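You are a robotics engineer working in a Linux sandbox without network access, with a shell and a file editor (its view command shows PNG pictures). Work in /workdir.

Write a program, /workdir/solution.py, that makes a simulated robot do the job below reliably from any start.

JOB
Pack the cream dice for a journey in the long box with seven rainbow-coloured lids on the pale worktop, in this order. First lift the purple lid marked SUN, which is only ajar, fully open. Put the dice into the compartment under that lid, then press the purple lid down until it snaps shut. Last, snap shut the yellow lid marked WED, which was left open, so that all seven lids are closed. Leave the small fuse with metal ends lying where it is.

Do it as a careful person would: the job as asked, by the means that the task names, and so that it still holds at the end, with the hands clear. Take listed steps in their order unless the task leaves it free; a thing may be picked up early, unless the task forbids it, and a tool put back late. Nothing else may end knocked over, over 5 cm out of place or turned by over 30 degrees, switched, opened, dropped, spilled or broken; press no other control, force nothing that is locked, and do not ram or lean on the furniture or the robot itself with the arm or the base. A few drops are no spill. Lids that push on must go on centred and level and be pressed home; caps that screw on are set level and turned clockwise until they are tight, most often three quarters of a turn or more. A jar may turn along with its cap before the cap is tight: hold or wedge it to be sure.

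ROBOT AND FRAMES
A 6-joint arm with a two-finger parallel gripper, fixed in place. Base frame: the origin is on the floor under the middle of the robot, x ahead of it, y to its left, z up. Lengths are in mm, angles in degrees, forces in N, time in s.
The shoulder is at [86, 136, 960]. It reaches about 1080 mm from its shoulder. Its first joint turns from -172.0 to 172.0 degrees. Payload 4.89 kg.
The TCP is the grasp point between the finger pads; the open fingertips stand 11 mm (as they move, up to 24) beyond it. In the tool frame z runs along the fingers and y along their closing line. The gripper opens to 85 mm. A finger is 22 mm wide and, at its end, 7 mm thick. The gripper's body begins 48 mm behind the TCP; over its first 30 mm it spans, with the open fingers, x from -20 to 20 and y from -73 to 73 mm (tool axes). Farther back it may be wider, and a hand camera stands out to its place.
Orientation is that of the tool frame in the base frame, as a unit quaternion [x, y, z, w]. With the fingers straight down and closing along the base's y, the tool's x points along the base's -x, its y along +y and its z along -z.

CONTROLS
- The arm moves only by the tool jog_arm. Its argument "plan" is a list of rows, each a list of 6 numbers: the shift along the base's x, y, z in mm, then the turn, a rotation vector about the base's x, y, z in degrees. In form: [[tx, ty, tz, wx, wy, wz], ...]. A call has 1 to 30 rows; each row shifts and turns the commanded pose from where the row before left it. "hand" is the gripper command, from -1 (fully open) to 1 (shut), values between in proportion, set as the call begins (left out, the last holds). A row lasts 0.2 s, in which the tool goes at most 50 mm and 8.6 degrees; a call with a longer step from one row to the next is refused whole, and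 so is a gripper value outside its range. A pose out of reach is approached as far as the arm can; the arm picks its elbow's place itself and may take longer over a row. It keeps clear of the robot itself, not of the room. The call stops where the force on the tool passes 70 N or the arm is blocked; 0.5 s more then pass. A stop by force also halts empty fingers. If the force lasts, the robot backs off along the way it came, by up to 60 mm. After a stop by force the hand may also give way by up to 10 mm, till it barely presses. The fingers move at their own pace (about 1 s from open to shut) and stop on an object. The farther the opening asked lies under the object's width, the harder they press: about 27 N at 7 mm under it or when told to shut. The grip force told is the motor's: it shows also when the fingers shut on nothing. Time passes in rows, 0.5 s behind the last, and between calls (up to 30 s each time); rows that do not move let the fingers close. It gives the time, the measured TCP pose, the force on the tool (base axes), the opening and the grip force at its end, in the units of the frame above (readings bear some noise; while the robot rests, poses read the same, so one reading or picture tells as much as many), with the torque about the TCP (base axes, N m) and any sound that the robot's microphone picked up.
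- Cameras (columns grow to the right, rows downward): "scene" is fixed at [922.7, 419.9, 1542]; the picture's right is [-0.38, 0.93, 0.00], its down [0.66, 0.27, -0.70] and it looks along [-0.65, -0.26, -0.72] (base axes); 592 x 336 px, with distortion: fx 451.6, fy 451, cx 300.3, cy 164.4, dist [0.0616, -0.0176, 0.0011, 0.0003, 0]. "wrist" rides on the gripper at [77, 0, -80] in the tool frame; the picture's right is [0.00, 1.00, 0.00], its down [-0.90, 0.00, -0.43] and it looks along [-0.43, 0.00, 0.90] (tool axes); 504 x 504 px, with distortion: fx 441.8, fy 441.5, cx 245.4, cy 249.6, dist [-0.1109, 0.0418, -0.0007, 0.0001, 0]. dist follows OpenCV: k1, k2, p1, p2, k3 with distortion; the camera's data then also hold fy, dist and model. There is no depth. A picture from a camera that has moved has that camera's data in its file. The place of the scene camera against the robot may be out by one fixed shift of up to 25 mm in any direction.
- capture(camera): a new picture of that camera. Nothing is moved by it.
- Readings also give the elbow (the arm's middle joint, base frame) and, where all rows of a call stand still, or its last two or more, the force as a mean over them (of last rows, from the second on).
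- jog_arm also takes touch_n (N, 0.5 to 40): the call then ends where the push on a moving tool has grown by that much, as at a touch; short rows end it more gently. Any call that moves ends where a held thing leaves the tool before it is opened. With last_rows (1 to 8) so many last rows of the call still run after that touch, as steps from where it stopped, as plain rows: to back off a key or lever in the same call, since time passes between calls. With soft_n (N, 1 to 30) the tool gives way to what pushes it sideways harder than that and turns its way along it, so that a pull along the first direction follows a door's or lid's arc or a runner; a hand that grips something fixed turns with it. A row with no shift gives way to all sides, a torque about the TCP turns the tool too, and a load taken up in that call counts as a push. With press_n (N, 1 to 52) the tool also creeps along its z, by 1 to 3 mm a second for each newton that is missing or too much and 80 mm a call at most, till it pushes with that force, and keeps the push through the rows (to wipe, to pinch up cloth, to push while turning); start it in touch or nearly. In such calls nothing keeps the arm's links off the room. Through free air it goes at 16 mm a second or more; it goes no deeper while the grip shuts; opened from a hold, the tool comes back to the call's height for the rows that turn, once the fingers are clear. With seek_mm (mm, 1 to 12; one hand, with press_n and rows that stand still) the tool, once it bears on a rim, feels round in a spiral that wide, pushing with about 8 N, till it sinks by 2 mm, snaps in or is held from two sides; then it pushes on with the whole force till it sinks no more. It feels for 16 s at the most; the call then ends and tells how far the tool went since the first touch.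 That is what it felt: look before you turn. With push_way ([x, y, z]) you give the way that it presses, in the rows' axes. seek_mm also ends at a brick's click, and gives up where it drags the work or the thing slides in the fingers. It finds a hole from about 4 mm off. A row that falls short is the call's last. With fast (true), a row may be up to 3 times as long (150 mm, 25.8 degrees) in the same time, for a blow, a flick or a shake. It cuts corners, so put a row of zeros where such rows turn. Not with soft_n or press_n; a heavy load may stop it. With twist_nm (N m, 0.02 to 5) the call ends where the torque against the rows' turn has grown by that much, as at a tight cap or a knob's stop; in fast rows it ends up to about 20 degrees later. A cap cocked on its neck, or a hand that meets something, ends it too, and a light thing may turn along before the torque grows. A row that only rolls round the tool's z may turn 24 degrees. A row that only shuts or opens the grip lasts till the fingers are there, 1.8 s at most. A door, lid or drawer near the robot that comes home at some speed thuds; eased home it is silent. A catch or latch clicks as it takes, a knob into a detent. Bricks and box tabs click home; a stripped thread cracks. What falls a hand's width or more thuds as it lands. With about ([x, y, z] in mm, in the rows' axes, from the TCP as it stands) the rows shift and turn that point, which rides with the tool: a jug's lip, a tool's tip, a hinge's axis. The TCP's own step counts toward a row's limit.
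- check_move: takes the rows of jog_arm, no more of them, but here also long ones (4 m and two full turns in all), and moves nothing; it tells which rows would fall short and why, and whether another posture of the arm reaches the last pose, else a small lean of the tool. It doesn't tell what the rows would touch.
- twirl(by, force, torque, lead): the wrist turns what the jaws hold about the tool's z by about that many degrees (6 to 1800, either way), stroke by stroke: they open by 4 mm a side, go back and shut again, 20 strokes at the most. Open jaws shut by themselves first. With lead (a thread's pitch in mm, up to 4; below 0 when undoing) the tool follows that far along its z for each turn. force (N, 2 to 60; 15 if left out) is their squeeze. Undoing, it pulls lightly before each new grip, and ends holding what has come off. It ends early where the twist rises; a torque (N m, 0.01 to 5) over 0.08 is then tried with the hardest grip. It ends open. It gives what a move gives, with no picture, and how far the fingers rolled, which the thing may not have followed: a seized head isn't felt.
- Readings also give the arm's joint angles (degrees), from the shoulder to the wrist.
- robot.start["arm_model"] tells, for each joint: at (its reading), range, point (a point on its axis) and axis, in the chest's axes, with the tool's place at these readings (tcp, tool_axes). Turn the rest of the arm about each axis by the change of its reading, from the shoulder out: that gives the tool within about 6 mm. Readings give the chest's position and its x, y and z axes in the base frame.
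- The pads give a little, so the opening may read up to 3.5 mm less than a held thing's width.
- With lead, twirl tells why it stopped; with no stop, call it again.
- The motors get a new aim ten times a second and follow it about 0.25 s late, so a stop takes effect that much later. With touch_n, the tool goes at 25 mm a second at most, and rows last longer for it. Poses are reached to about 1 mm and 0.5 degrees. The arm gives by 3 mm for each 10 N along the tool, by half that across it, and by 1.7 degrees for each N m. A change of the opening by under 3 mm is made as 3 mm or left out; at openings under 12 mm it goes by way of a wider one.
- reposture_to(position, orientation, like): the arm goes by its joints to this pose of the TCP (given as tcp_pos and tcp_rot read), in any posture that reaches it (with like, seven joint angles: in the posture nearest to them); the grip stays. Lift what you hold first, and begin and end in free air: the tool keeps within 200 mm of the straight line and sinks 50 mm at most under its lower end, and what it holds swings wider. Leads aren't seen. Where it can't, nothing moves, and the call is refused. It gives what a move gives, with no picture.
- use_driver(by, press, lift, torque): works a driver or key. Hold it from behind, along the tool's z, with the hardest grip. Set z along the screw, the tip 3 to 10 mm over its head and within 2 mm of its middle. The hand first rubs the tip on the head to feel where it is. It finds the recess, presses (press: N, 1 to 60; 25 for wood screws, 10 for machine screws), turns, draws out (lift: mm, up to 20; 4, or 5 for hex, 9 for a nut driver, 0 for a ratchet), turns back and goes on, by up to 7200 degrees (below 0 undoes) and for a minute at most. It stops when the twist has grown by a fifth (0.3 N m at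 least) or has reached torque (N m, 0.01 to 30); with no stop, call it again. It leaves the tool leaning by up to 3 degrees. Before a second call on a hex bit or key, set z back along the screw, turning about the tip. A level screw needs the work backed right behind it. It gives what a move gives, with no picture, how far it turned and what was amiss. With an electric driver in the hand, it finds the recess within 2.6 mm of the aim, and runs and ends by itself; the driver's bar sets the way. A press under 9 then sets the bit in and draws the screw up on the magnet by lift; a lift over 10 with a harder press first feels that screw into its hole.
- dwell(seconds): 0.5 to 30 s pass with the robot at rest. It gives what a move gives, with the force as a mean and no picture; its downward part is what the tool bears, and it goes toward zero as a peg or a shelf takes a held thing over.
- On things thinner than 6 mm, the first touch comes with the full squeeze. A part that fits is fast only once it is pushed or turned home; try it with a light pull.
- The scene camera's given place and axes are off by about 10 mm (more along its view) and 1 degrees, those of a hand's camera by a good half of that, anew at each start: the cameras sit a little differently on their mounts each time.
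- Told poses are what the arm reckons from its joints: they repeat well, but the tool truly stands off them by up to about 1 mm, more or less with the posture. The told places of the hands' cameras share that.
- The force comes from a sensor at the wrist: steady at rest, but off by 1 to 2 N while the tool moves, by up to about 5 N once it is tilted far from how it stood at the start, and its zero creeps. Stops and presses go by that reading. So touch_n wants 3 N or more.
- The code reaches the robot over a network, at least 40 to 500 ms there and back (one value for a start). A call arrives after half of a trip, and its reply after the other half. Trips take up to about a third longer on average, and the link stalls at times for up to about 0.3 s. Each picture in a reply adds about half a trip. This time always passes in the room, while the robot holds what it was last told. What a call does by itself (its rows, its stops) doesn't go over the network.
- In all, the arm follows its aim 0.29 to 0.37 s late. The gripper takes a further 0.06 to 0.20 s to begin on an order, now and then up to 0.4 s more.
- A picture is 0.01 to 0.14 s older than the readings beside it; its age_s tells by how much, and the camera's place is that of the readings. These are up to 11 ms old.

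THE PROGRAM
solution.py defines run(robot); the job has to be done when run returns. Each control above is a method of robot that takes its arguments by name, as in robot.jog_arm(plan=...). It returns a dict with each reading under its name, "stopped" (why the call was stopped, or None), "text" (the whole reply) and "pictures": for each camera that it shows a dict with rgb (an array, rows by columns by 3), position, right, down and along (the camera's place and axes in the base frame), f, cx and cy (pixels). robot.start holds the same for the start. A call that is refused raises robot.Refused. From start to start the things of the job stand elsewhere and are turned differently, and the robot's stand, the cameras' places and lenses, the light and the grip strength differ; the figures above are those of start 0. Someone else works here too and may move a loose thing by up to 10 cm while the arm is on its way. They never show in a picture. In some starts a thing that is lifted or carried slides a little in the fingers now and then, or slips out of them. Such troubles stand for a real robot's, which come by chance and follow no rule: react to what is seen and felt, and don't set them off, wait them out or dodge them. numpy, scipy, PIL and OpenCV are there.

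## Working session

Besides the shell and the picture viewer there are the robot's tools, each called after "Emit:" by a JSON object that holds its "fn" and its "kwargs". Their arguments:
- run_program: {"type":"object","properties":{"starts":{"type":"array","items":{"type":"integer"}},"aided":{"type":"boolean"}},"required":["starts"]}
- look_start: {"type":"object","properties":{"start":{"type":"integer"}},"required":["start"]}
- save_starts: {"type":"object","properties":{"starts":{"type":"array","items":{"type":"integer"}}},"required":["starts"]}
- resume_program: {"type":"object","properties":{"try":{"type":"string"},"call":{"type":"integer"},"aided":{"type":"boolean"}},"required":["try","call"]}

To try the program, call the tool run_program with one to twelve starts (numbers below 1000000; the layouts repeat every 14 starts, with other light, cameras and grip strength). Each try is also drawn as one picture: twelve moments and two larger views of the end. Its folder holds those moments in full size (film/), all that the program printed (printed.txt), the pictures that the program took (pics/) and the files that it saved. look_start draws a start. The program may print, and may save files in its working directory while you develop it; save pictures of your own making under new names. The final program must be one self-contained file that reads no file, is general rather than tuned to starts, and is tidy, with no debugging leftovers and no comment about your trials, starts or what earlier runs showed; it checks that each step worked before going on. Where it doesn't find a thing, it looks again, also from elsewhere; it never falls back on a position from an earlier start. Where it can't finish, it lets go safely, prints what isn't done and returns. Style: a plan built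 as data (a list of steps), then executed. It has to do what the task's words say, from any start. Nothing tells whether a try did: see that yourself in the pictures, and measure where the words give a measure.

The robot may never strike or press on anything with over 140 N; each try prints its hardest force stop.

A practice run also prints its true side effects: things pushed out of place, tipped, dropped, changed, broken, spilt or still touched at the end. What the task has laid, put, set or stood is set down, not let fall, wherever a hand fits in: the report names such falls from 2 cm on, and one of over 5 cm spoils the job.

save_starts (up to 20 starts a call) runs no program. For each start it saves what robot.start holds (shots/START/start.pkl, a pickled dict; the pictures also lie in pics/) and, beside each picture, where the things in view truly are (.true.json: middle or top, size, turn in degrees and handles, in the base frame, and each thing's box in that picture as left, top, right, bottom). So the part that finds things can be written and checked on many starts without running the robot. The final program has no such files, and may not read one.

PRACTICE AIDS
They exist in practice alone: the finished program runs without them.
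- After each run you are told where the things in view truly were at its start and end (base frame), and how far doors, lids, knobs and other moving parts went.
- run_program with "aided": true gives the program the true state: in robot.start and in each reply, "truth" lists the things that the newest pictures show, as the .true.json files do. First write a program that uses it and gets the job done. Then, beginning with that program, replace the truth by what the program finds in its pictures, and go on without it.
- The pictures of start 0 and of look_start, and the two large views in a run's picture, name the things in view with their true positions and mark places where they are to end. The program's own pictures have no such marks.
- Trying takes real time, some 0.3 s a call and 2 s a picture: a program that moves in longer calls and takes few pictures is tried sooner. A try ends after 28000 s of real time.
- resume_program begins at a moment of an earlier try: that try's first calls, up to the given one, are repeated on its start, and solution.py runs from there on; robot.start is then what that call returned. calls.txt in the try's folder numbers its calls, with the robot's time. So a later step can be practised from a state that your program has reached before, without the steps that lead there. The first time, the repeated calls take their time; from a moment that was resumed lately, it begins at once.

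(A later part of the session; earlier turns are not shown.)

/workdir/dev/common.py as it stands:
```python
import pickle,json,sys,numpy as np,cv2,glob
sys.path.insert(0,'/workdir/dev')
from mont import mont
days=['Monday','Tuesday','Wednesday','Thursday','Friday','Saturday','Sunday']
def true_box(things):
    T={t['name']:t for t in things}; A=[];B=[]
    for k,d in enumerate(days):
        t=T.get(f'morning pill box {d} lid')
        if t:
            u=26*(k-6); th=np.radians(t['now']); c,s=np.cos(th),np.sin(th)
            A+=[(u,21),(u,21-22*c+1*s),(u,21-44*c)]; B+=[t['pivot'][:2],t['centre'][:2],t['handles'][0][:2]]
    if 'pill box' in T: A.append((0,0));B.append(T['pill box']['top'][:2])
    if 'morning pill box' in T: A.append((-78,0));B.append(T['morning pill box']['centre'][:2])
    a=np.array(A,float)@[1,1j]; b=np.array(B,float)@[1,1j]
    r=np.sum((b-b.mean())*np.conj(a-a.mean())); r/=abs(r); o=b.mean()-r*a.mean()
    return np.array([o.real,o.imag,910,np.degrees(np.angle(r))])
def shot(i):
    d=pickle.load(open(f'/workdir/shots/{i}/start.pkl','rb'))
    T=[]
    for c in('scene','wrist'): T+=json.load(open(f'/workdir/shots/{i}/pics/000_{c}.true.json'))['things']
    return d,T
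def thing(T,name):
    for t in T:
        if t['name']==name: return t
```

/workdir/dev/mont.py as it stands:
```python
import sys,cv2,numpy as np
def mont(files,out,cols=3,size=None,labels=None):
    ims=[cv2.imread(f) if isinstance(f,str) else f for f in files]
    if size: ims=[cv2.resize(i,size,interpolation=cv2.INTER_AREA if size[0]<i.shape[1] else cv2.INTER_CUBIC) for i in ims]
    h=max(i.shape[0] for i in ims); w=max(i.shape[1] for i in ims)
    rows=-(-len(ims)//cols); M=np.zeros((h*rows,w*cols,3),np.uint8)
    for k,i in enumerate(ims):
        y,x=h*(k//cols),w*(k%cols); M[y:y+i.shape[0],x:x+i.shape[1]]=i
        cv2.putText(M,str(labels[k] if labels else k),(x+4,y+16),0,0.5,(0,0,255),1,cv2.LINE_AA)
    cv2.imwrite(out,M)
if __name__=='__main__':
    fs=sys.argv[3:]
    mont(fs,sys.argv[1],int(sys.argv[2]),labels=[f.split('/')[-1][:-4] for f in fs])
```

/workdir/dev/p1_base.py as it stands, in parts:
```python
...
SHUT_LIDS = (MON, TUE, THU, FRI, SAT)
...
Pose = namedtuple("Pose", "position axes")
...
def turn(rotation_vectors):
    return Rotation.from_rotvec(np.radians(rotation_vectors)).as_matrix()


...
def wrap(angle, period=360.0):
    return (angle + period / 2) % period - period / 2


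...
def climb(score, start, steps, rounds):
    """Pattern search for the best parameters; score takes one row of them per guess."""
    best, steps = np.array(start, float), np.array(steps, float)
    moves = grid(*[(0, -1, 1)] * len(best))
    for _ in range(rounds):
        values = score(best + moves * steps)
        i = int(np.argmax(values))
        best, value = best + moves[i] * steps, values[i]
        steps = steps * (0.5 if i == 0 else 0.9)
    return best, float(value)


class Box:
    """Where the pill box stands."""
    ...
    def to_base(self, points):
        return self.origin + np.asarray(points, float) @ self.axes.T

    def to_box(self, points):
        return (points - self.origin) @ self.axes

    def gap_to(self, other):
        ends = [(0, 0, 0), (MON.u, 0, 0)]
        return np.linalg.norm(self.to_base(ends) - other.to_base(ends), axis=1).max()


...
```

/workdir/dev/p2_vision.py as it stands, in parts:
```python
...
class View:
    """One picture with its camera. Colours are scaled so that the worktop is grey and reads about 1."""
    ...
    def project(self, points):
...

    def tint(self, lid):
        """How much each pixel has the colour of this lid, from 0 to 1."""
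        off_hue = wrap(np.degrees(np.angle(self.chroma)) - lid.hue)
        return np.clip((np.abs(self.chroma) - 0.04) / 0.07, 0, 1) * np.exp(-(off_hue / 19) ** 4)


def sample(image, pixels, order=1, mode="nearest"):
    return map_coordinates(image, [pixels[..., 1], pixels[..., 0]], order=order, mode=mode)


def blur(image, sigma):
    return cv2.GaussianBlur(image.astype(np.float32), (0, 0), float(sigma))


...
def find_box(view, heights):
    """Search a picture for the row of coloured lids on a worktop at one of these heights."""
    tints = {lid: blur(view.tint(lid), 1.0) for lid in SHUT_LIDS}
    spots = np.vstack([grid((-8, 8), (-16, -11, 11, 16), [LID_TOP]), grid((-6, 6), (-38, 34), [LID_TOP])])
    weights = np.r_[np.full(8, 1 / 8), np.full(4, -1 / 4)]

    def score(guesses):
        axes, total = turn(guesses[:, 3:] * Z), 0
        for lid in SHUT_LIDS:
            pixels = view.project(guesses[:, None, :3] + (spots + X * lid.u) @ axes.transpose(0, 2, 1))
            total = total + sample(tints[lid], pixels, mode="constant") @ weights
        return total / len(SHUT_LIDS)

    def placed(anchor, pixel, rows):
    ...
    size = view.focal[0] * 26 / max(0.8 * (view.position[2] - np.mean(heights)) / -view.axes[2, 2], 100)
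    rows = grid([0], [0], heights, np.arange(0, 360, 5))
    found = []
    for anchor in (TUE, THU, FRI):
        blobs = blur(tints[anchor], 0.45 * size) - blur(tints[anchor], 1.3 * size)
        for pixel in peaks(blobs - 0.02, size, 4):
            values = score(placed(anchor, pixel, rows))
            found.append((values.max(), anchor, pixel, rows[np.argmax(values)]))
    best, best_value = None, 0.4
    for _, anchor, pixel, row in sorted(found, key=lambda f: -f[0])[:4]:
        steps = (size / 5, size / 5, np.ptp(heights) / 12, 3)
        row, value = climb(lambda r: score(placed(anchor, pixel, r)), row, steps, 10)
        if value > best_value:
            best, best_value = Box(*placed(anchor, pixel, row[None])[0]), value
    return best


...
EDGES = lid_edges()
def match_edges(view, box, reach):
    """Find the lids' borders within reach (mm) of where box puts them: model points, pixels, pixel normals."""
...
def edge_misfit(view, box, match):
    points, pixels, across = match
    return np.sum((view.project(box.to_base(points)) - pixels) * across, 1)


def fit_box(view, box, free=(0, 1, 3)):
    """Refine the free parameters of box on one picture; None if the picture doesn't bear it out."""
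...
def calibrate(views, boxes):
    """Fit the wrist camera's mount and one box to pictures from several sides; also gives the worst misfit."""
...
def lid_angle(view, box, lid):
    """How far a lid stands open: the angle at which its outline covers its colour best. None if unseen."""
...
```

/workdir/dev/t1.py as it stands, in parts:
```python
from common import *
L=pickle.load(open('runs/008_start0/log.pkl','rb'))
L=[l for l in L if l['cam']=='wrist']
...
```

View /workdir/m.png

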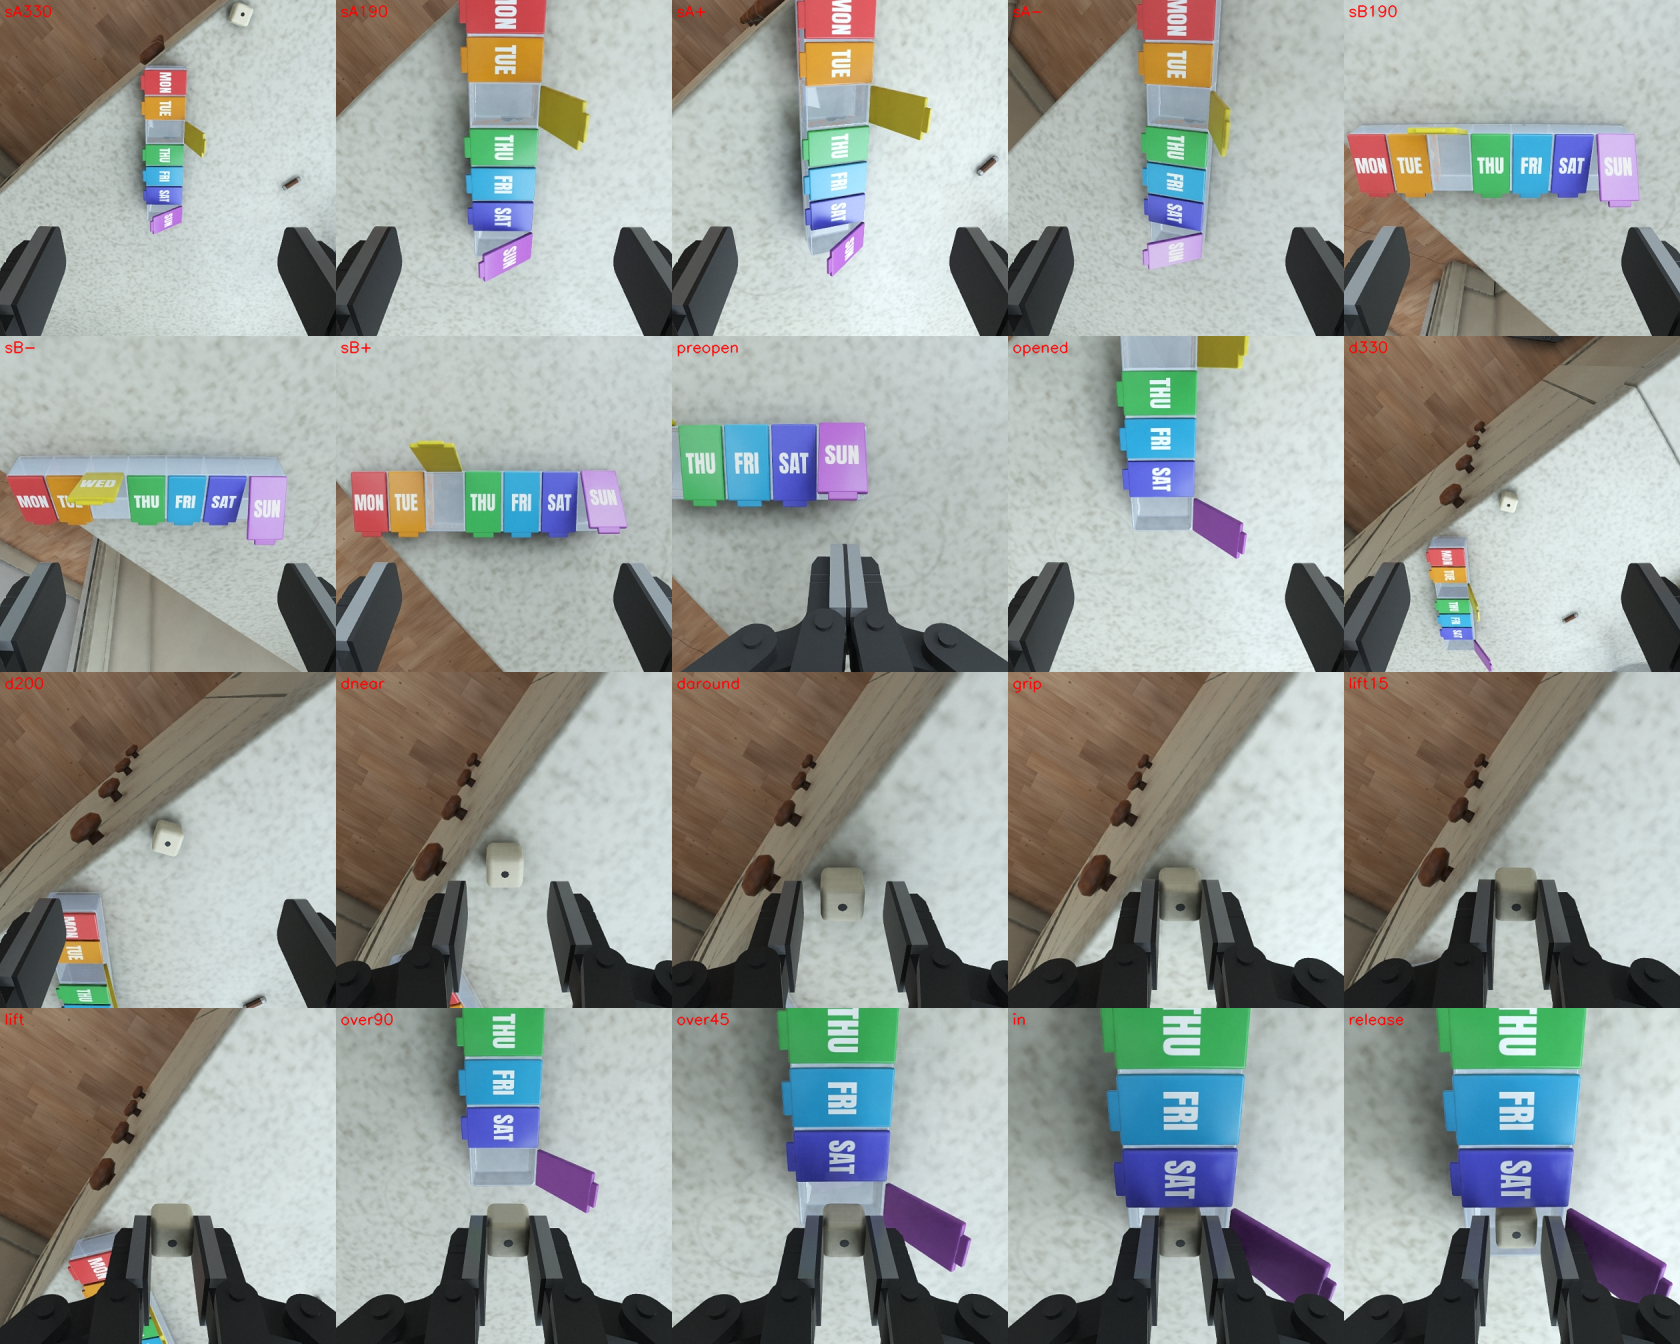

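View /workdir/m2.png

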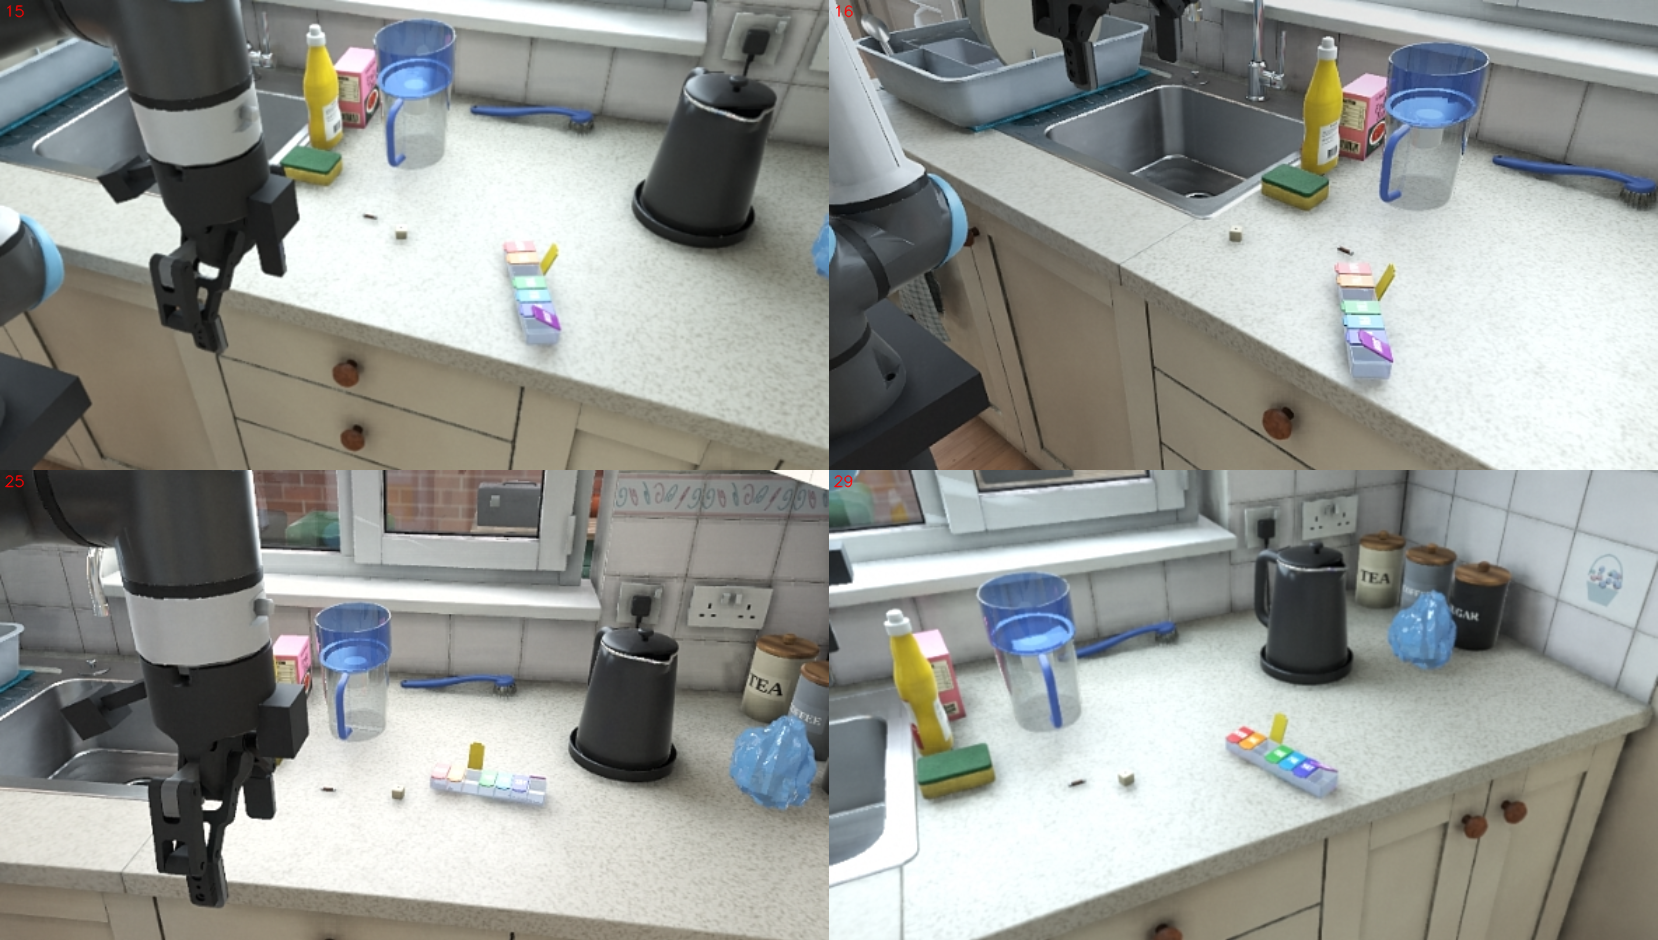

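```bash
cd /workdir && cat > dev/t2.py <<'E'
from common import *
exec(open('dev/p1_base.py').read()+open('dev/p2_vision.py').read())
ims=[]
for i in (15,16,25):
    d,T=shot(i); tb=Box(*true_box(T))
    v=View(d['pictures']['scene'])
    c=v.project(tb.to_base((-78,0,25))).astype(int)
    sl=(slice(c[1]-55,c[1]+55),slice(c[0]-55,c[0]+55))
    ims.append(cv2.resize(d['pictures']['scene']['rgb'][sl][...,::-1].copy(),(330,330),interpolation=cv2.INTER_NEAREST))
    hsv=np.dstack([(np.angle(v.chroma,deg=True)%360)/2,np.clip(np.abs(v.chroma)*1500,0,255),np.full(v.light.shape,255)]).astype(np.uint8)
    ims.append(cv2.resize(cv2.cvtColor(hsv,cv2.COLOR_HSV2BGR)[sl],(330,330),interpolation=cv2.INTER_NEAREST))
    t=np.dstack([v.tint(FRI)+v.tint(SAT)*0.5,v.tint(THU)+v.tint(TUE)*.5,v.tint(MON)+v.tint(TUE)])
    ims.append(cv2.resize((np.clip(t,0,1)*255).astype(np.uint8)[sl],(330,330),interpolation=cv2.INTER_NEAREST))
mont(ims,'m.png',3)
E
python3 dev/t2.py
```

```text
(no output)
```

View /workdir/m.png

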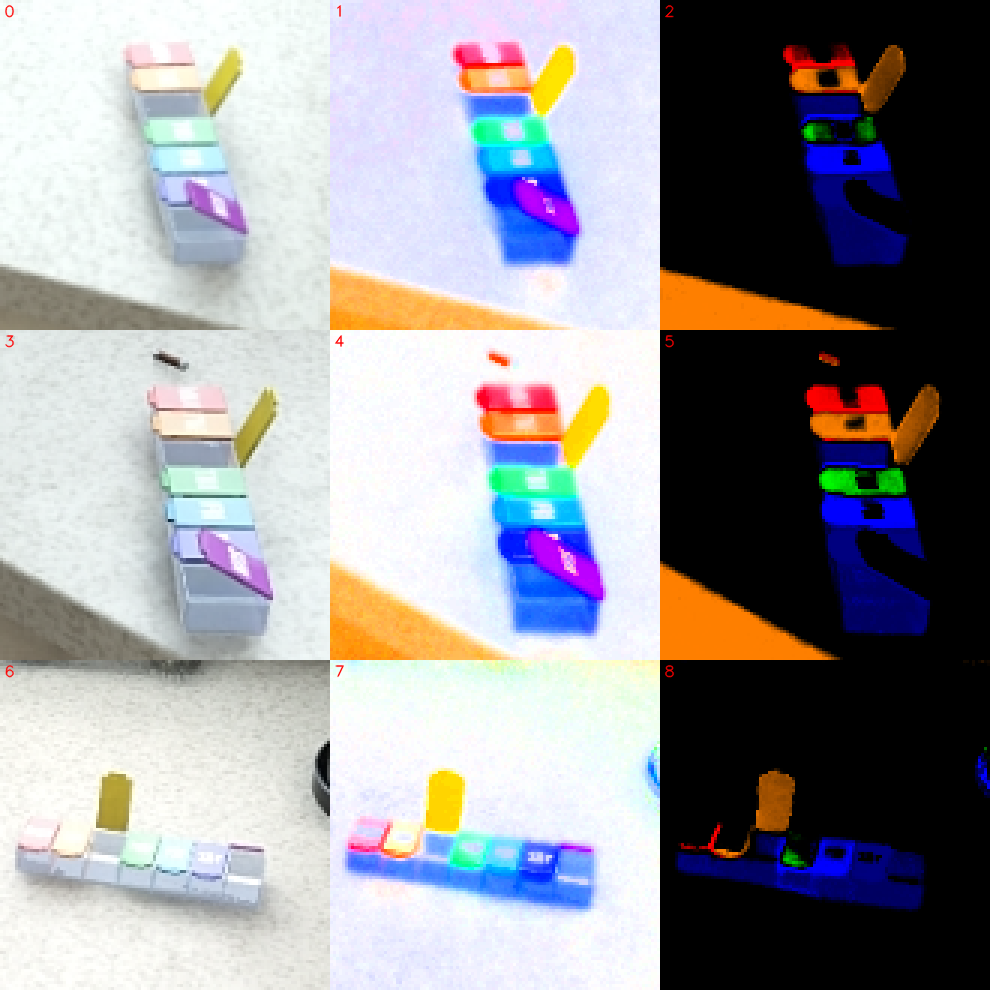

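```bash
cd /workdir && python3 - <<'E'
s=open('dev/p2_vision.py').read()
s=s.replace('''    def tint(self, lid):
        """How much each pixel has the colour of this lid, from 0 to 1."""
        off_hue = wrap(np.degrees(np.angle(self.chroma)) - lid.hue)
        return np.clip((np.abs(self.chroma) - 0.04) / 0.07, 0, 1) * np.exp(-(off_hue / 19) ** 4)
''','''    def tint(self, lid, faintest=0.04, tolerance=19):
        """How much each pixel has the colour of this lid, from 0 to 1."""
        off_hue = wrap(np.angle(self.chroma, deg=True) - lid.hue)
        return np.clip((np.abs(self.chroma) / faintest - 1) / 1.7, 0, 1) * np.exp(-(off_hue / tolerance) ** 4)
''')
s=s.replace("blur(view.tint(lid), 1.0)","blur(view.tint(lid, FAINT, TOL), 1.0)")
s=s.replace('''        axes, total = turn(guesses[:, 3:] * Z), 0
        for lid in SHUT_LIDS:
            pixels = view.project(guesses[:, None, :3] + (spots + X * lid.u) @ axes.transpose(0, 2, 1))
            total = total + sample(tints[lid], pixels, mode="constant") @ weights
        return total / len(SHUT_LIDS)
''','''        axes, fits = turn(guesses[:, 3:] * Z), []
        for lid in SHUT_LIDS:
            pixels = view.project(guesses[:, None, :3] + (spots + X * lid.u) @ axes.transpose(0, 2, 1))
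            fits.append(sample(tints[lid], pixels, mode="constant") @ weights)
        return np.array(RANK) @ np.sort(fits, 0)
''')
s=s.replace("best, best_value = None, 0.4","best, best_value = None, 0.0").replace("    return best\n\n\ndef lid_edges","    return best, best_value\n\n\ndef lid_edges")
open('dev/p2_vision.py','w').write(s)
E
cat > dev/t_find.py <<'E'
from common import *
import time
exec(open('dev/p1_base.py').read()+open('dev/p2_vision.py').read())
V=[]
for i in range(54):
    d,T=shot(i); tb=Box(*true_box(T))
    for cam in('scene','wrist'):
        V.append((i,cam,tb,d['pictures'][cam],None if cam=='scene' else Pose(np.array(d['tcp_pos']),Rotation.from_quat(d['tcp_rot']).as_matrix())))
for FAINT,TOL,RANK in [(0.02,24,[.2]*5),(0.02,24,[.1,.35,.3,.15,.1]),(0.025,22,[.1,.4,.4,.05,.05])]:
    res={'scene':[],'wrist':[]}
    for i,cam,tb,pic,tool in V:
        b,s=find_box(View(pic,tool),np.arange(760,1061,25))
        ok=b is not None and b.gap_to(tb)<110 and abs(wrap(b.yaw-tb.yaw))<15
        res[cam].append((round(s,2),i,ok,round(b.gap_to(tb)) if b else 0))
    print(FAINT,TOL,RANK)
    for cam in res:
        print(' ',cam,'true low',[(r[0],r[1],r[3]) for r in sorted(res[cam]) if r[2]][:6],'n',sum(r[2] for r in res[cam]),'false high',[r[:2] for r in sorted(res[cam]) if not r[2]][-6:], 'maxerr',sorted(r[3] for r in res[cam] if r[2])[-5:])
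E
python3 dev/t_find.py
```

```text
0.02 24 [0.2, 0.2, 0.2, 0.2, 0.2]
  scene true low [(0.63, 15, 29), (0.72, 51, 14), (0.72, 53, 34), (0.75, 48, 33), (0.76, 29, 71), (0.76, 37, 23)] n 53 false high [(0.43, 25)] maxerr [43, 47, 67, 68, 71]
  wrist true low [(0.35, 39, 41), (0.49, 19, 64), (0.5, 5, 64), (0.5, 33, 62), (0.52, 16, 24), (0.63, 51, 16)] n 30 false high [(0.4, 34), (0.4, 40), (0.41, 26), (0.41, 36), (0.42, 29), (0.49, 21)] maxerr [32, 41, 62, 64, 64]
0.02 24 [0.1, 0.35, 0.3, 0.15, 0.1]
  scene true low [(0.61, 15, 27), (0.69, 51, 14), (0.69, 53, 35), (0.74, 19, 27), (0.75, 37, 21), (0.76, 29, 59)] n 53 false high [(0.44, 25)] maxerr [44, 47, 59, 60, 98]
  wrist true low [(0.45, 19, 93), (0.46, 5, 62), (0.46, 33, 30), (0.48, 16, 25), (0.57, 3, 32), (0.6, 51, 16)] n 30 false high [(0.38, 49), (0.39, 21), (0.41, 34), (0.41, 40), (0.42, 31), (0.43, 29)] maxerr [32, 33, 37, 62, 93]
0.025 22 [0.1, 0.4, 0.4, 0.05, 0.05]
  scene true low [(0.65, 51, 51), (0.68, 53, 35), (0.72, 16, 27), (0.73, 37, 20), (0.73, 48, 51), (0.75, 36, 47)] n 51 false high [(0.32, 15), (0.38, 25), (0.45, 19)] maxerr [51, 51, 59, 71, 90]
  wrist true low [(0.26, 39, 23), (0.41, 5, 25), (0.41, 19, 83), (0.44, 33, 60), (0.45, 16, 24), (0.51, 3, 27)] n 31 false high [(0.3, 15), (0.31, 10), (0.31, 21), (0.34, 34), (0.36, 31), (0.38, 29)] maxerr [27, 27, 31, 60, 83]
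```

```bash
cd /workdir && python3 - <<'E'
s=open('dev/p2_vision.py').read()
s=s.replace("view.tint(lid, FAINT, TOL)","view.tint(lid, 0.02, 24)").replace("np.array(RANK) @ np.sort(fits, 0)","np.mean(fits, 0)")
open('dev/p2_vision.py','w').write(s)
E
cat > dev/t_cal.py <<'E'
from common import *
import time
exec(open('dev/p1_base.py').read()+open('dev/p2_vision.py').read())
np.set_printoptions(precision=2,suppress=True,linewidth=150)
for run in ('008_start0','008_start1','008_start2'):
    L=[l for l in pickle.load(open(f'runs/{run}/log.pkl','rb')) if l['cam']=='wrist']
    S=[l for l in L if l['tag'][0]=='s']
    tb=Box(*true_box(S[0]['truth']))
    views=[];boxes=[]
    for l in S:
        v=View(l['pic'],Pose(l['p'],l['R']),l['w'])
        b,sc=find_box(v,np.arange(870,951,10))
        f=fit_box(v,b,(0,1,2,3))
        print(run,l['tag'],round(sc,2),b.parameters-tb.parameters,None if f is None else f.parameters-tb.parameters, None if f is None else len(match_edges(v,f,1)[0]))
        if f: views.append(v);boxes.append(f)
    t=time.time();m,b,w=calibrate(views,boxes)
    print('  mount',m,'err',b.parameters-tb.parameters,'worst',w,time.time()-t)
    for v in views:
        print('     ',fit_box(v,b).parameters-tb.parameters,np.std(edge_misfit(v,b,match_edges(v,b,1))).round(2),lid_angle(v,b,SUN),lid_angle(v,b,WED))
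E
python3 dev/t_cal.py
```

```text
008_start0 sA330 1.0 [-5.78  0.97  3.44  1.55] [-1.95 -1.12  1.67 -0.5 ] 102
008_start0 sA190 0.99 [-0.2   2.07 -7.6  -0.42] [-2.88  0.58  1.34 -0.56] 93
008_start0 sA+ 0.98 [-0.74  3.3  -8.87 -0.45] [-2.41  0.72  1.56 -0.58] 94
008_start0 sA- 0.98 [-3.    4.   -9.56  0.21] [-2.61  0.26  0.24 -0.69] 94
008_start0 sB190 0.96 [-0.82  2.79 -8.02 -0.34] None None
008_start0 sB- 0.88 [-7.17  5.19  2.07  1.3 ] [ 0.05  2.26  1.56 -0.44] 101
008_start0 sB+ 0.98 [-4.14  3.28 -4.57  2.63] [ 0.84  1.66  2.42 -0.41] 102
  mount [-5.28 -0.49  1.17 -0.23  0.76 -0.17] err [-0.67 -0.32  0.55 -0.11] worst 0.6508586821633764 0.09457087516784668
      [-0.79 -0.29  0.55 -0.03] 0.41 36.0 109.0
      [-0.72 -0.27  0.55 -0.08] 0.61 35.0 109.0
      [-0.59 -0.01  0.55 -0.08] 0.76 36.0 109.0
      [-0.55 -0.56  0.55 -0.18] 0.61 35.0 109.0
      [-0.75 -0.28  0.55 -0.13] 0.61 38.0 109.0
      [-0.49 -0.46  0.55 -0.21] 0.48 36.0 109.0
008_start1 sA330 0.96 [  6.06  10.26 -16.75 361.33] [  7.78   2.96  -2.53 359.83] 100
008_start1 sA190 0.95 [  2.24   1.36  -6.01 359.69] [  6.08   2.64  -1.49 359.82] 100
008_start1 sA+ 0.98 [  5.08   5.37  -1.88 361.53] [  6.12   2.39   0.25 359.81] 102
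008_start1 sA- 0.94 [  4.9    6.98  -9.52 363.07] [  5.37   2.12  -3.27 359.8 ] 99
008_start1 sB190 1.0 [ -0.01  -7.46  -1.62 359.88] [  3.91  -6.5   -1.76 359.85] 93
008_start1 sB- 1.0 [  2.24  -7.27 -10.16 359.82] [  3.3   -6.67  -2.26 360.01] 92
008_start1 sB+ 0.96 [ -8.58  -9.96   1.35 355.75] [  4.62  -6.06  -1.08 360.  ] 102
  mount [ 3.69 -0.43 -2.31 -0.21  0.78 -0.07] err [  0.61  -0.39   0.42 360.17] worst 0.70795577011223 0.11511707305908203
      [  0.73  -0.38   0.42 360.2 ] 0.4 35.0 109.0
      [  0.82  -0.02   0.42 360.19] 0.87 36.0 109.0
      [  0.43  -0.66   0.42 360.21] 0.66 35.0 108.0
      [  0.62  -0.58   0.42 360.16] 0.58 26.0 109.0
      [  0.53  -0.57   0.42 360.01] 0.54 35.0 109.0
      [  0.29  -0.53   0.42 360.11] 0.58 35.0 109.0
      [  0.78  -0.18   0.42 360.22] 0.55 35.0 106.0
008_start2 sA330 0.96 [-12.59   4.82 -20.04 359.76] [ -6.31   3.3  -11.47 359.78] 100
008_start2 sA190 0.95 [ -7.85   5.59 -16.93 361.52] [ -6.41   2.96 -10.65 359.8 ] 100
008_start2 sA+ 0.98 [ -5.03   7.64 -13.21 361.73] [ -3.51   5.11 -11.13 359.87] 102
008_start2 sA- 1.0 [ -6.16   4.15 -10.91 361.26] [ -8.97   1.02 -10.24 359.74] 97
008_start2 sB190 1.0 [  0.6    7.12 -19.3  359.15] [  1.3    6.72 -10.82 359.96] 102
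008_start2 sB- 1.0 [  3.31   8.33 -19.22 362.74] [ -1.32   4.16 -11.77 359.88] 102
008_start2 sB+ 0.99 [ -2.63   4.68  -8.1  356.32] [  3.76   8.51  -8.52 359.92] 102
  mount [ -3.59  -0.17 -11.7   -0.07   0.13  -0.41] err [ -0.37   1.28  -0.25 360.29] worst 0.6346343843828122 0.13096141815185547
      [ -0.59   1.22  -0.25 360.2 ] 0.46 35.0 108.0
      [ -0.55   1.26  -0.25 360.22] 0.61 34.0 108.0
      [ -0.33   1.31  -0.25 360.31] 0.46 35.0 109.0
      [ -0.22   1.06  -0.25 360.17] 0.72 22.0 109.0
      [ -0.32   1.52  -0.25 360.41] 0.5 36.0 109.0
      [ -0.27   1.12  -0.25 360.29] 0.6 37.0 109.0
      [ -0.11   1.55  -0.25 360.44] 0.5 35.0 107.0
```

```bash
cd /workdir && cat > dev/t_cal2.py <<'E'
from common import *
import time,collections
exec(open('dev/p1_base.py').read()+open('dev/p2_vision.py').read())
np.set_printoptions(precision=2,suppress=True,linewidth=150)
acc=collections.defaultdict(list); ims=[]
for run in ('008_start0','008_start1','008_start2'):
    L=[l for l in pickle.load(open(f'runs/{run}/log.pkl','rb')) if l['cam']=='wrist']
    S=[l for l in L if l['tag'][0]=='s']
    tb=Box(*true_box(S[0]['truth']))
    views=[];boxes=[];pics=[]
    for l in S:
        v=View(l['pic'],Pose(l['p'],l['R']),l['w'])
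        b,sc=find_box(v,np.arange(870,951,10))
        f=fit_box(v,b,(0,1,2,3))
        if f: views.append(v);boxes.append(f);pics.append(l)
    m,b,w=calibrate(views,boxes)
    for v,l in zip(views,pics):
        P,pix,ac=match_edges(v,b,1); r=-edge_misfit(v,b,(P,pix,ac))
        for p,q,a,e in zip(P,pix,ac,r):
            k=np.argmin(np.linalg.norm(EDGES[0][:,:2]-p[:2],axis=1)); n=EDGES[1][k]
            sc=(v.project(b.to_base(p+n))-v.project(b.to_base(p)))@a
            d=b.to_box(v.position)-p; slope=(d@n)/d[2]
            kind='shared' if EDGES[3][k]!=0 else 'back' if n[1]>0 else ('tabend' if p[1]<-23 else 'front') if n[1]<0 else 'tabside' if p[1]<-22 else 'side'
            acc[kind].append((slope,e/sc,p[2]))
        if run!='008_start1' and l['tag'] in('sA+','sB-','sA-'):
            k=4; im=cv2.resize(l['pic']['rgb'][...,::-1].copy(),None,fx=k,fy=k,interpolation=cv2.INTER_CUBIC)
            for q,g in zip(pix,v.project(b.to_base(P))):
                cv2.circle(im,tuple(np.round((q+.5)*k-.5).astype(int)),2,(0,0,0),-1); cv2.circle(im,tuple(np.round((g+.5)*k-.5).astype(int)),3,(0,0,255),1)
            c=((v.project(b.to_base((-45,0,25)))+.5)*k).astype(int); ims.append(im[max(0,c[1]-280):c[1]+280,max(0,c[0]-280):c[0]+280])
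for k,a in acc.items():
    a=np.array(a); print(k,len(a))
    for lo,hi in((-9,-.35),(-.35,-.12),(-.12,0),(0,.12),(.12,.35),(.35,9)):
        s=a[(a[:,0]>lo)&(a[:,0]<=hi)]
        if len(s): print('    slope',lo,hi,len(s),'out mm',np.median(s[:,1]).round(2),'sd',s[:,1].std().round(2))
mont(ims,'m.png',3)
E
python3 dev/t_cal2.py
```

```text
back 480
    slope -9 -0.35 183 out mm -0.2 sd 0.2
    slope -0.35 -0.12 74 out mm 0.03 sd 0.19
    slope -0.12 0 100 out mm 0.03 sd 0.16
    slope 0 0.12 50 out mm -0.12 sd 0.09
    slope 0.12 0.35 48 out mm -0.17 sd 0.22
    slope 0.35 9 25 out mm 0.01 sd 0.05
front 196
    slope -9 -0.35 28 out mm -0.03 sd 0.21
    slope -0.35 -0.12 30 out mm 0.39 sd 0.15
    slope -0.12 0 49 out mm 0.4 sd 0.27
    slope 0 0.12 10 out mm 0.22 sd 0.08
    slope 0.12 0.35 39 out mm 0.25 sd 0.18
    slope 0.35 9 40 out mm -0.03 sd 0.15
tabend 300
    slope -9 -0.35 45 out mm -0.72 sd 0.19
    slope -0.35 -0.12 60 out mm -0.24 sd 0.11
    slope -0.12 0 60 out mm -0.19 sd 0.21
    slope 0 0.12 15 out mm -0.08 sd 0.08
    slope 0.12 0.35 75 out mm -0.14 sd 0.21
    slope 0.35 9 45 out mm -0.55 sd 0.15
tabside 198
    slope -9 -0.35 60 out mm -0.35 sd 0.31
    slope -0.35 -0.12 28 out mm -0.14 sd 0.38
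    slope -0.12 0 15 out mm -0.01 sd 0.33
    slope 0 0.12 16 out mm -0.04 sd 0.32
    slope 0.12 0.35 25 out mm -0.12 sd 0.39
    slope 0.35 9 54 out mm -0.17 sd 0.34
side 447
    slope -9 -0.35 186 out mm -0.15 sd 0.29
    slope -0.35 -0.12 78 out mm -0.32 sd 0.32
    slope -0.12 0 24 out mm -0.29 sd 0.2
    slope 0.12 0.35 99 out mm -0.15 sd 0.35
    slope 0.35 9 60 out mm -0.17 sd 0.21
shared 357
    slope -9 -0.35 48 out mm 0.27 sd 0.24
    slope -0.35 -0.12 48 out mm 0.07 sd 0.13
    slope -0.12 0 54 out mm -0.11 sd 0.31
    slope 0 0.12 18 out mm -0.54 sd 0.21
    slope 0.12 0.35 28 out mm 0.1 sd 0.15
    slope 0.35 9 161 out mm -0.41 sd 0.39
```

View /workdir/m.png

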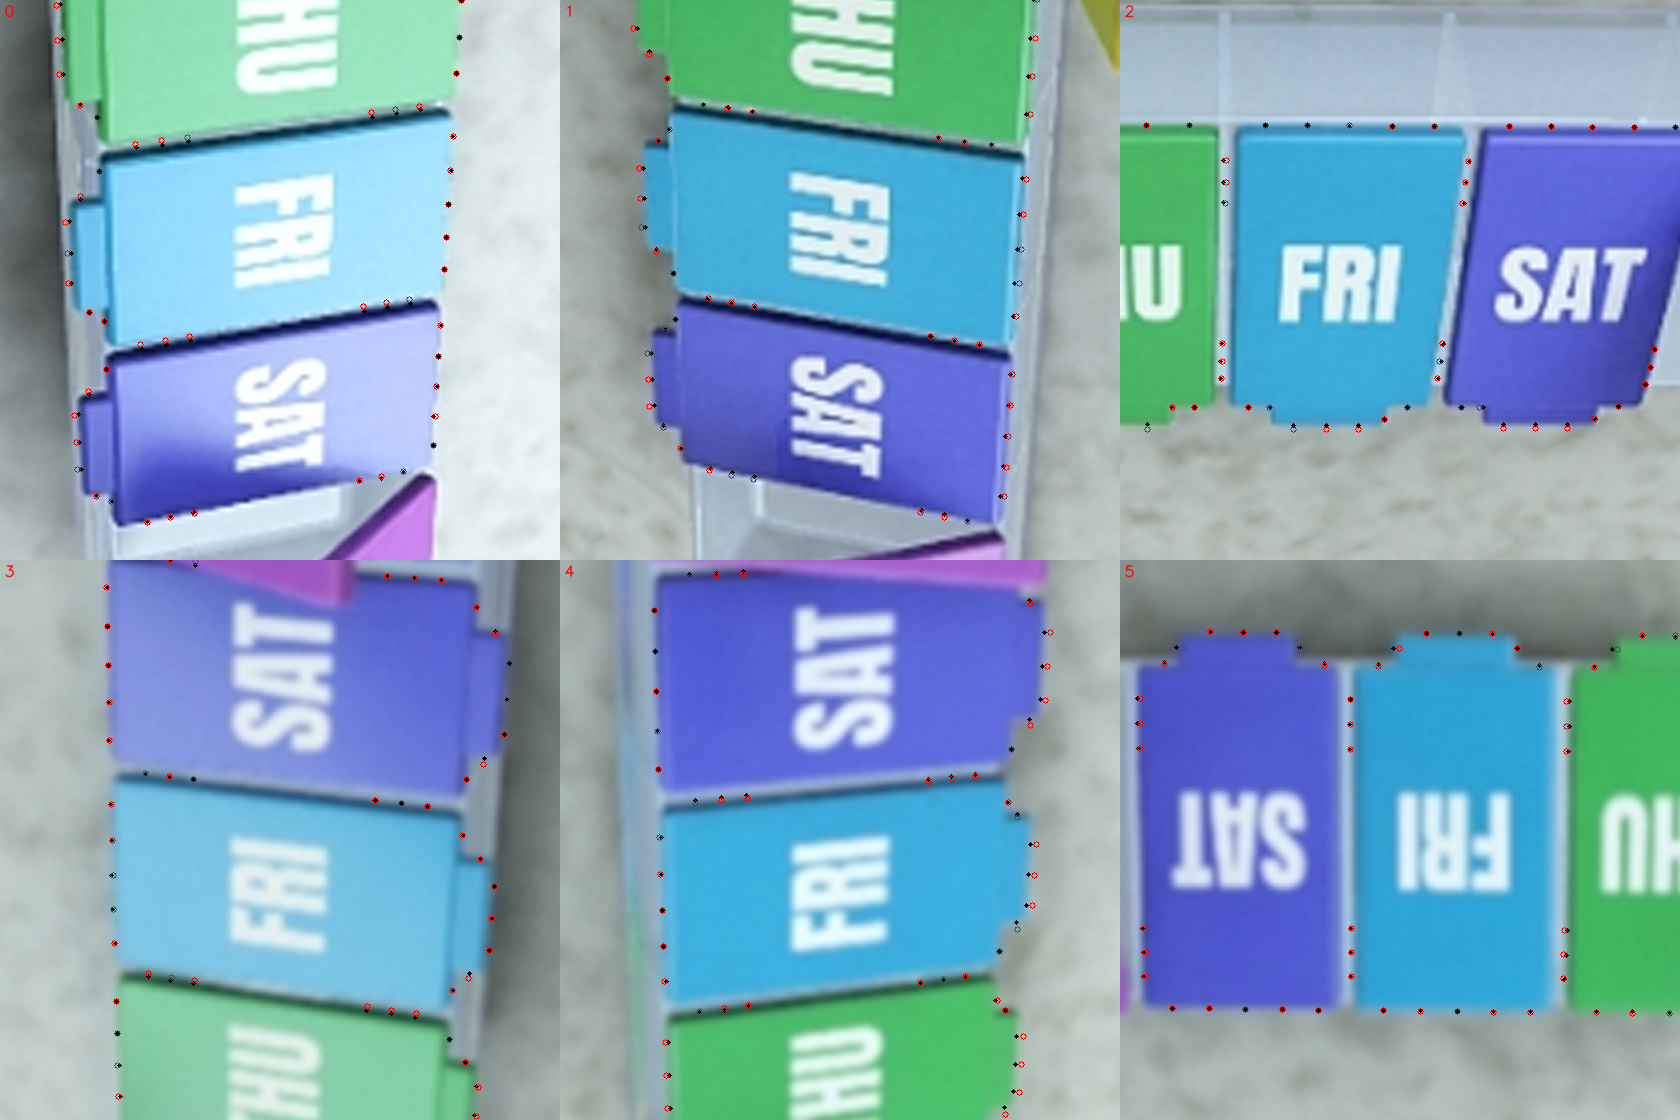

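```bash
cd /workdir && cat > dev/t3.py <<'E'
from common import *
exec(open('dev/p1_base.py').read()+open('dev/p2_vision.py').read())
names={}
for i in range(54):
    d,T=shot(i)
    for t in T: names.setdefault(t['name'],[]).append((i,t))
for n,v in names.items():
    if 'lid' not in n: print(n,len(v),{k:x for k,x in v[0][1].items() if k not in('name','box')})
E
python3 dev/t3.py
```

```text
wooden dice 108 {'centre': [371.0, 277.0, 919.0], 'size': [18.0, 18.0, 18.0], 'yaw': -56.0, 'tilt': 0, 'foot_top_z': [910.0, 928.0]}
pill box 108 {'top': [565.0, 404.0, 912.0], 'size': [18.0, 32.0], 'yaw': 51.0}
morning pill box 36 {'centre': [516.0, 343.0, 921.0], 'size': [184.0, 42.0, 22.0], 'yaw': 51.0, 'tilt': 0, 'foot_top_z': [910.0, 932.0]}
washing-up sponge 58 {'centre': [320.0, 570.0, 926.0], 'corners': [[365.0, 540.0, 939.0], [365.0, 600.0, 913.0], [275.0, 600.0, 913.0], [275.0, 540.0, 913.0]], 'top_z': 942.0}
thirteen amp fuse 64 {'centre': [470.0, 480.0, 913.0], 'size': [7.0, 25.0, 6.0], 'yaw': -90.0, 'tilt': 0, 'foot_top_z': [910.0, 916.0]}
washing-up liquid 42 {'centre': [295.0, 680.0, 1022.0], 'size': [78.0, 50.0, 225.0], 'yaw': -90.0, 'tilt': 0, 'foot_top_z': [910.0, 1135.0]}
filter jug funnel 28 {'centre': [470.0, 700.0, 1065.0], 'size': [165.0, 129.0, 135.0], 'yaw': -90.0, 'tilt': 0, 'foot_top_z': [998.0, 1133.0]}
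filter jug 20 {'centre': [420.0, 722.0, 985.0], 'size': [210.0, 121.0, 150.0], 'yaw': -90.0, 'tilt': 0, 'foot_top_z': [910.0, 1060.0]}
kitchen drawer unit top drawer 2 {'centre': [470.0, 569.0, 772.0], 'handles': [[470.0, 306.0, 795.0]], 'moves': 'slides', 'axis': [0.0, -1.0, 0.0], 'now': 0.0, 'shut_open': [0.0, 500.0]}
kitchen sink tap spout 8 {'centre': [6.0, 847.0, 1182.0], 'handles': [[6.0, 735.0, 1146.0]], 'moves': 'turns', 'axis': [0.0, 0.0, 1.0], 'pivot': [6.0, 925.0, 1002.0], 'now': 0.0, 'shut_open': [0.0, 60.0]}
box of fruit tea 6 {'centre': [260.0, 800.0, 970.0], 'size': [110.0, 60.0, 120.0], 'yaw': -85.0, 'tilt': 0, 'foot_top_z': [910.0, 1030.0]}
```

```bash
cd /workdir && cat > dev/t3.py <<'E'
from common import *
exec(open('dev/p1_base.py').read()+open('dev/p2_vision.py').read())
import collections
lay=collections.defaultdict(dict)
for i in range(54):
    d,T=shot(i)
    for t in T: lay[i%14].setdefault(t['name'],t)
    lay[i%14]['box']=true_box(T)
    pic=d['pictures']['scene']; a=np.array(pic['along']); p=np.array(pic['position'])
    lay[i%14].setdefault('aim',[]).append((p+a*(910-p[2])/a[2])[:2].round()); lay[i%14].setdefault('tcp',[]).append(d['tcp_pos'])
ims=[]
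for k in range(14):
    L=lay[k]; im=np.full((400,480,3),255,np.uint8)
    P=lambda p:(int(p[0]*.4+20),int(380-p[1]*.4))
    def rect(c,s,y,col):
        pts=np.array(c[:2])+np.array([(-1,-1),(1,-1),(1,1),(-1,1)])*np.array(s[:2])/2@turn(Z*y)[:2,:2].T
        cv2.polylines(im,[np.array([P(p) for p in pts])],True,col,1)
    b=Box(*L['box']); rect(b.to_base((-78,0,0)),(184,42),b.yaw,(200,0,200)); cv2.circle(im,P(b.origin),4,(200,0,200),-1);cv2.line(im,P(b.origin),P(b.to_base((0,50,0))),(200,0,200),3)
    for n,t in L.items():
        if isinstance(t,dict) and 'size' in t and len(t['size'])==3 and 'morning' not in n: rect(t['centre'],t['size'],t['yaw'],(0,0,0) if 'dice' not in n else (0,0,255))
        if n=='washing-up sponge': rect(t['centre'],(90,60),0,(0,160,0))
    for a in L['aim']: cv2.drawMarker(im,P(a),(255,0,0),0,6)
    for a in L['tcp']: cv2.drawMarker(im,P(a),(0,150,255),1,6)
    cv2.circle(im,P((60,0)),8,(0,0,0),2); ims.append(im)
    print(k,[ (n[:14],t['centre']) for n,t in L.items() if n in('filter jug funnel','washing-up sponge','washing-up liquid')])
mont(ims,'m.png',4)
pickle.dump(dict(lay),open('dev/layouts.pkl','wb'))
E
python3 dev/t3.py
```

```text
0 [('washing-up spo', [270.0, 570.0, 926.0]), ('filter jug fun', [420.0, 700.0, 1065.0]), ('washing-up liq', [245.0, 680.0, 1022.0])]
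1 [('washing-up spo', [320.0, 570.0, 926.0]), ('washing-up liq', [295.0, 680.0, 1022.0]), ('filter jug fun', [470.0, 700.0, 1065.0])]
2 [('washing-up spo', [320.0, 620.0, 926.0]), ('washing-up liq', [295.0, 730.0, 1022.0]), ('filter jug fun', [470.0, 750.0, 1065.0])]
3 [('washing-up spo', [320.0, 670.0, 926.0]), ('washing-up liq', [295.0, 780.0, 1022.0]), ('filter jug fun', [470.0, 800.0, 1065.0])]
4 [('washing-up spo', [370.0, 620.0, 926.0]), ('washing-up liq', [345.0, 730.0, 1022.0])]
5 [('washing-up spo', [270.0, 620.0, 926.0]), ('filter jug fun', [420.0, 750.0, 1065.0]), ('washing-up liq', [245.0, 730.0, 1022.0])]
6 [('washing-up spo', [370.0, 620.0, 926.0]), ('washing-up liq', [345.0, 730.0, 1022.0]), ('filter jug fun', [520.0, 750.0, 1065.0])]
7 [('washing-up spo', [320.0, 620.0, 926.0]), ('washing-up liq', [295.0, 730.0, 1022.0]), ('filter jug fun', [470.0, 750.0, 1065.0])]
8 [('washing-up spo', [370.0, 670.0, 926.0])]
9 [('washing-up spo', [270.0, 670.0, 926.0]), ('washing-up liq', [245.0, 780.0, 1022.0])]
10 [('washing-up spo', [370.0, 670.0, 926.0])]
11 [('washing-up spo', [320.0, 670.0, 926.0])]
12 [('filter jug fun', [520.0, 750.0, 1065.0]), ('washing-up liq', [345.0, 730.0, 1022.0])]
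13 [('washing-up spo', [370.0, 620.0, 926.0]), ('washing-up liq', [345.0, 730.0, 1022.0]), ('filter jug fun', [520.0, 750.0, 1065.0])]
```

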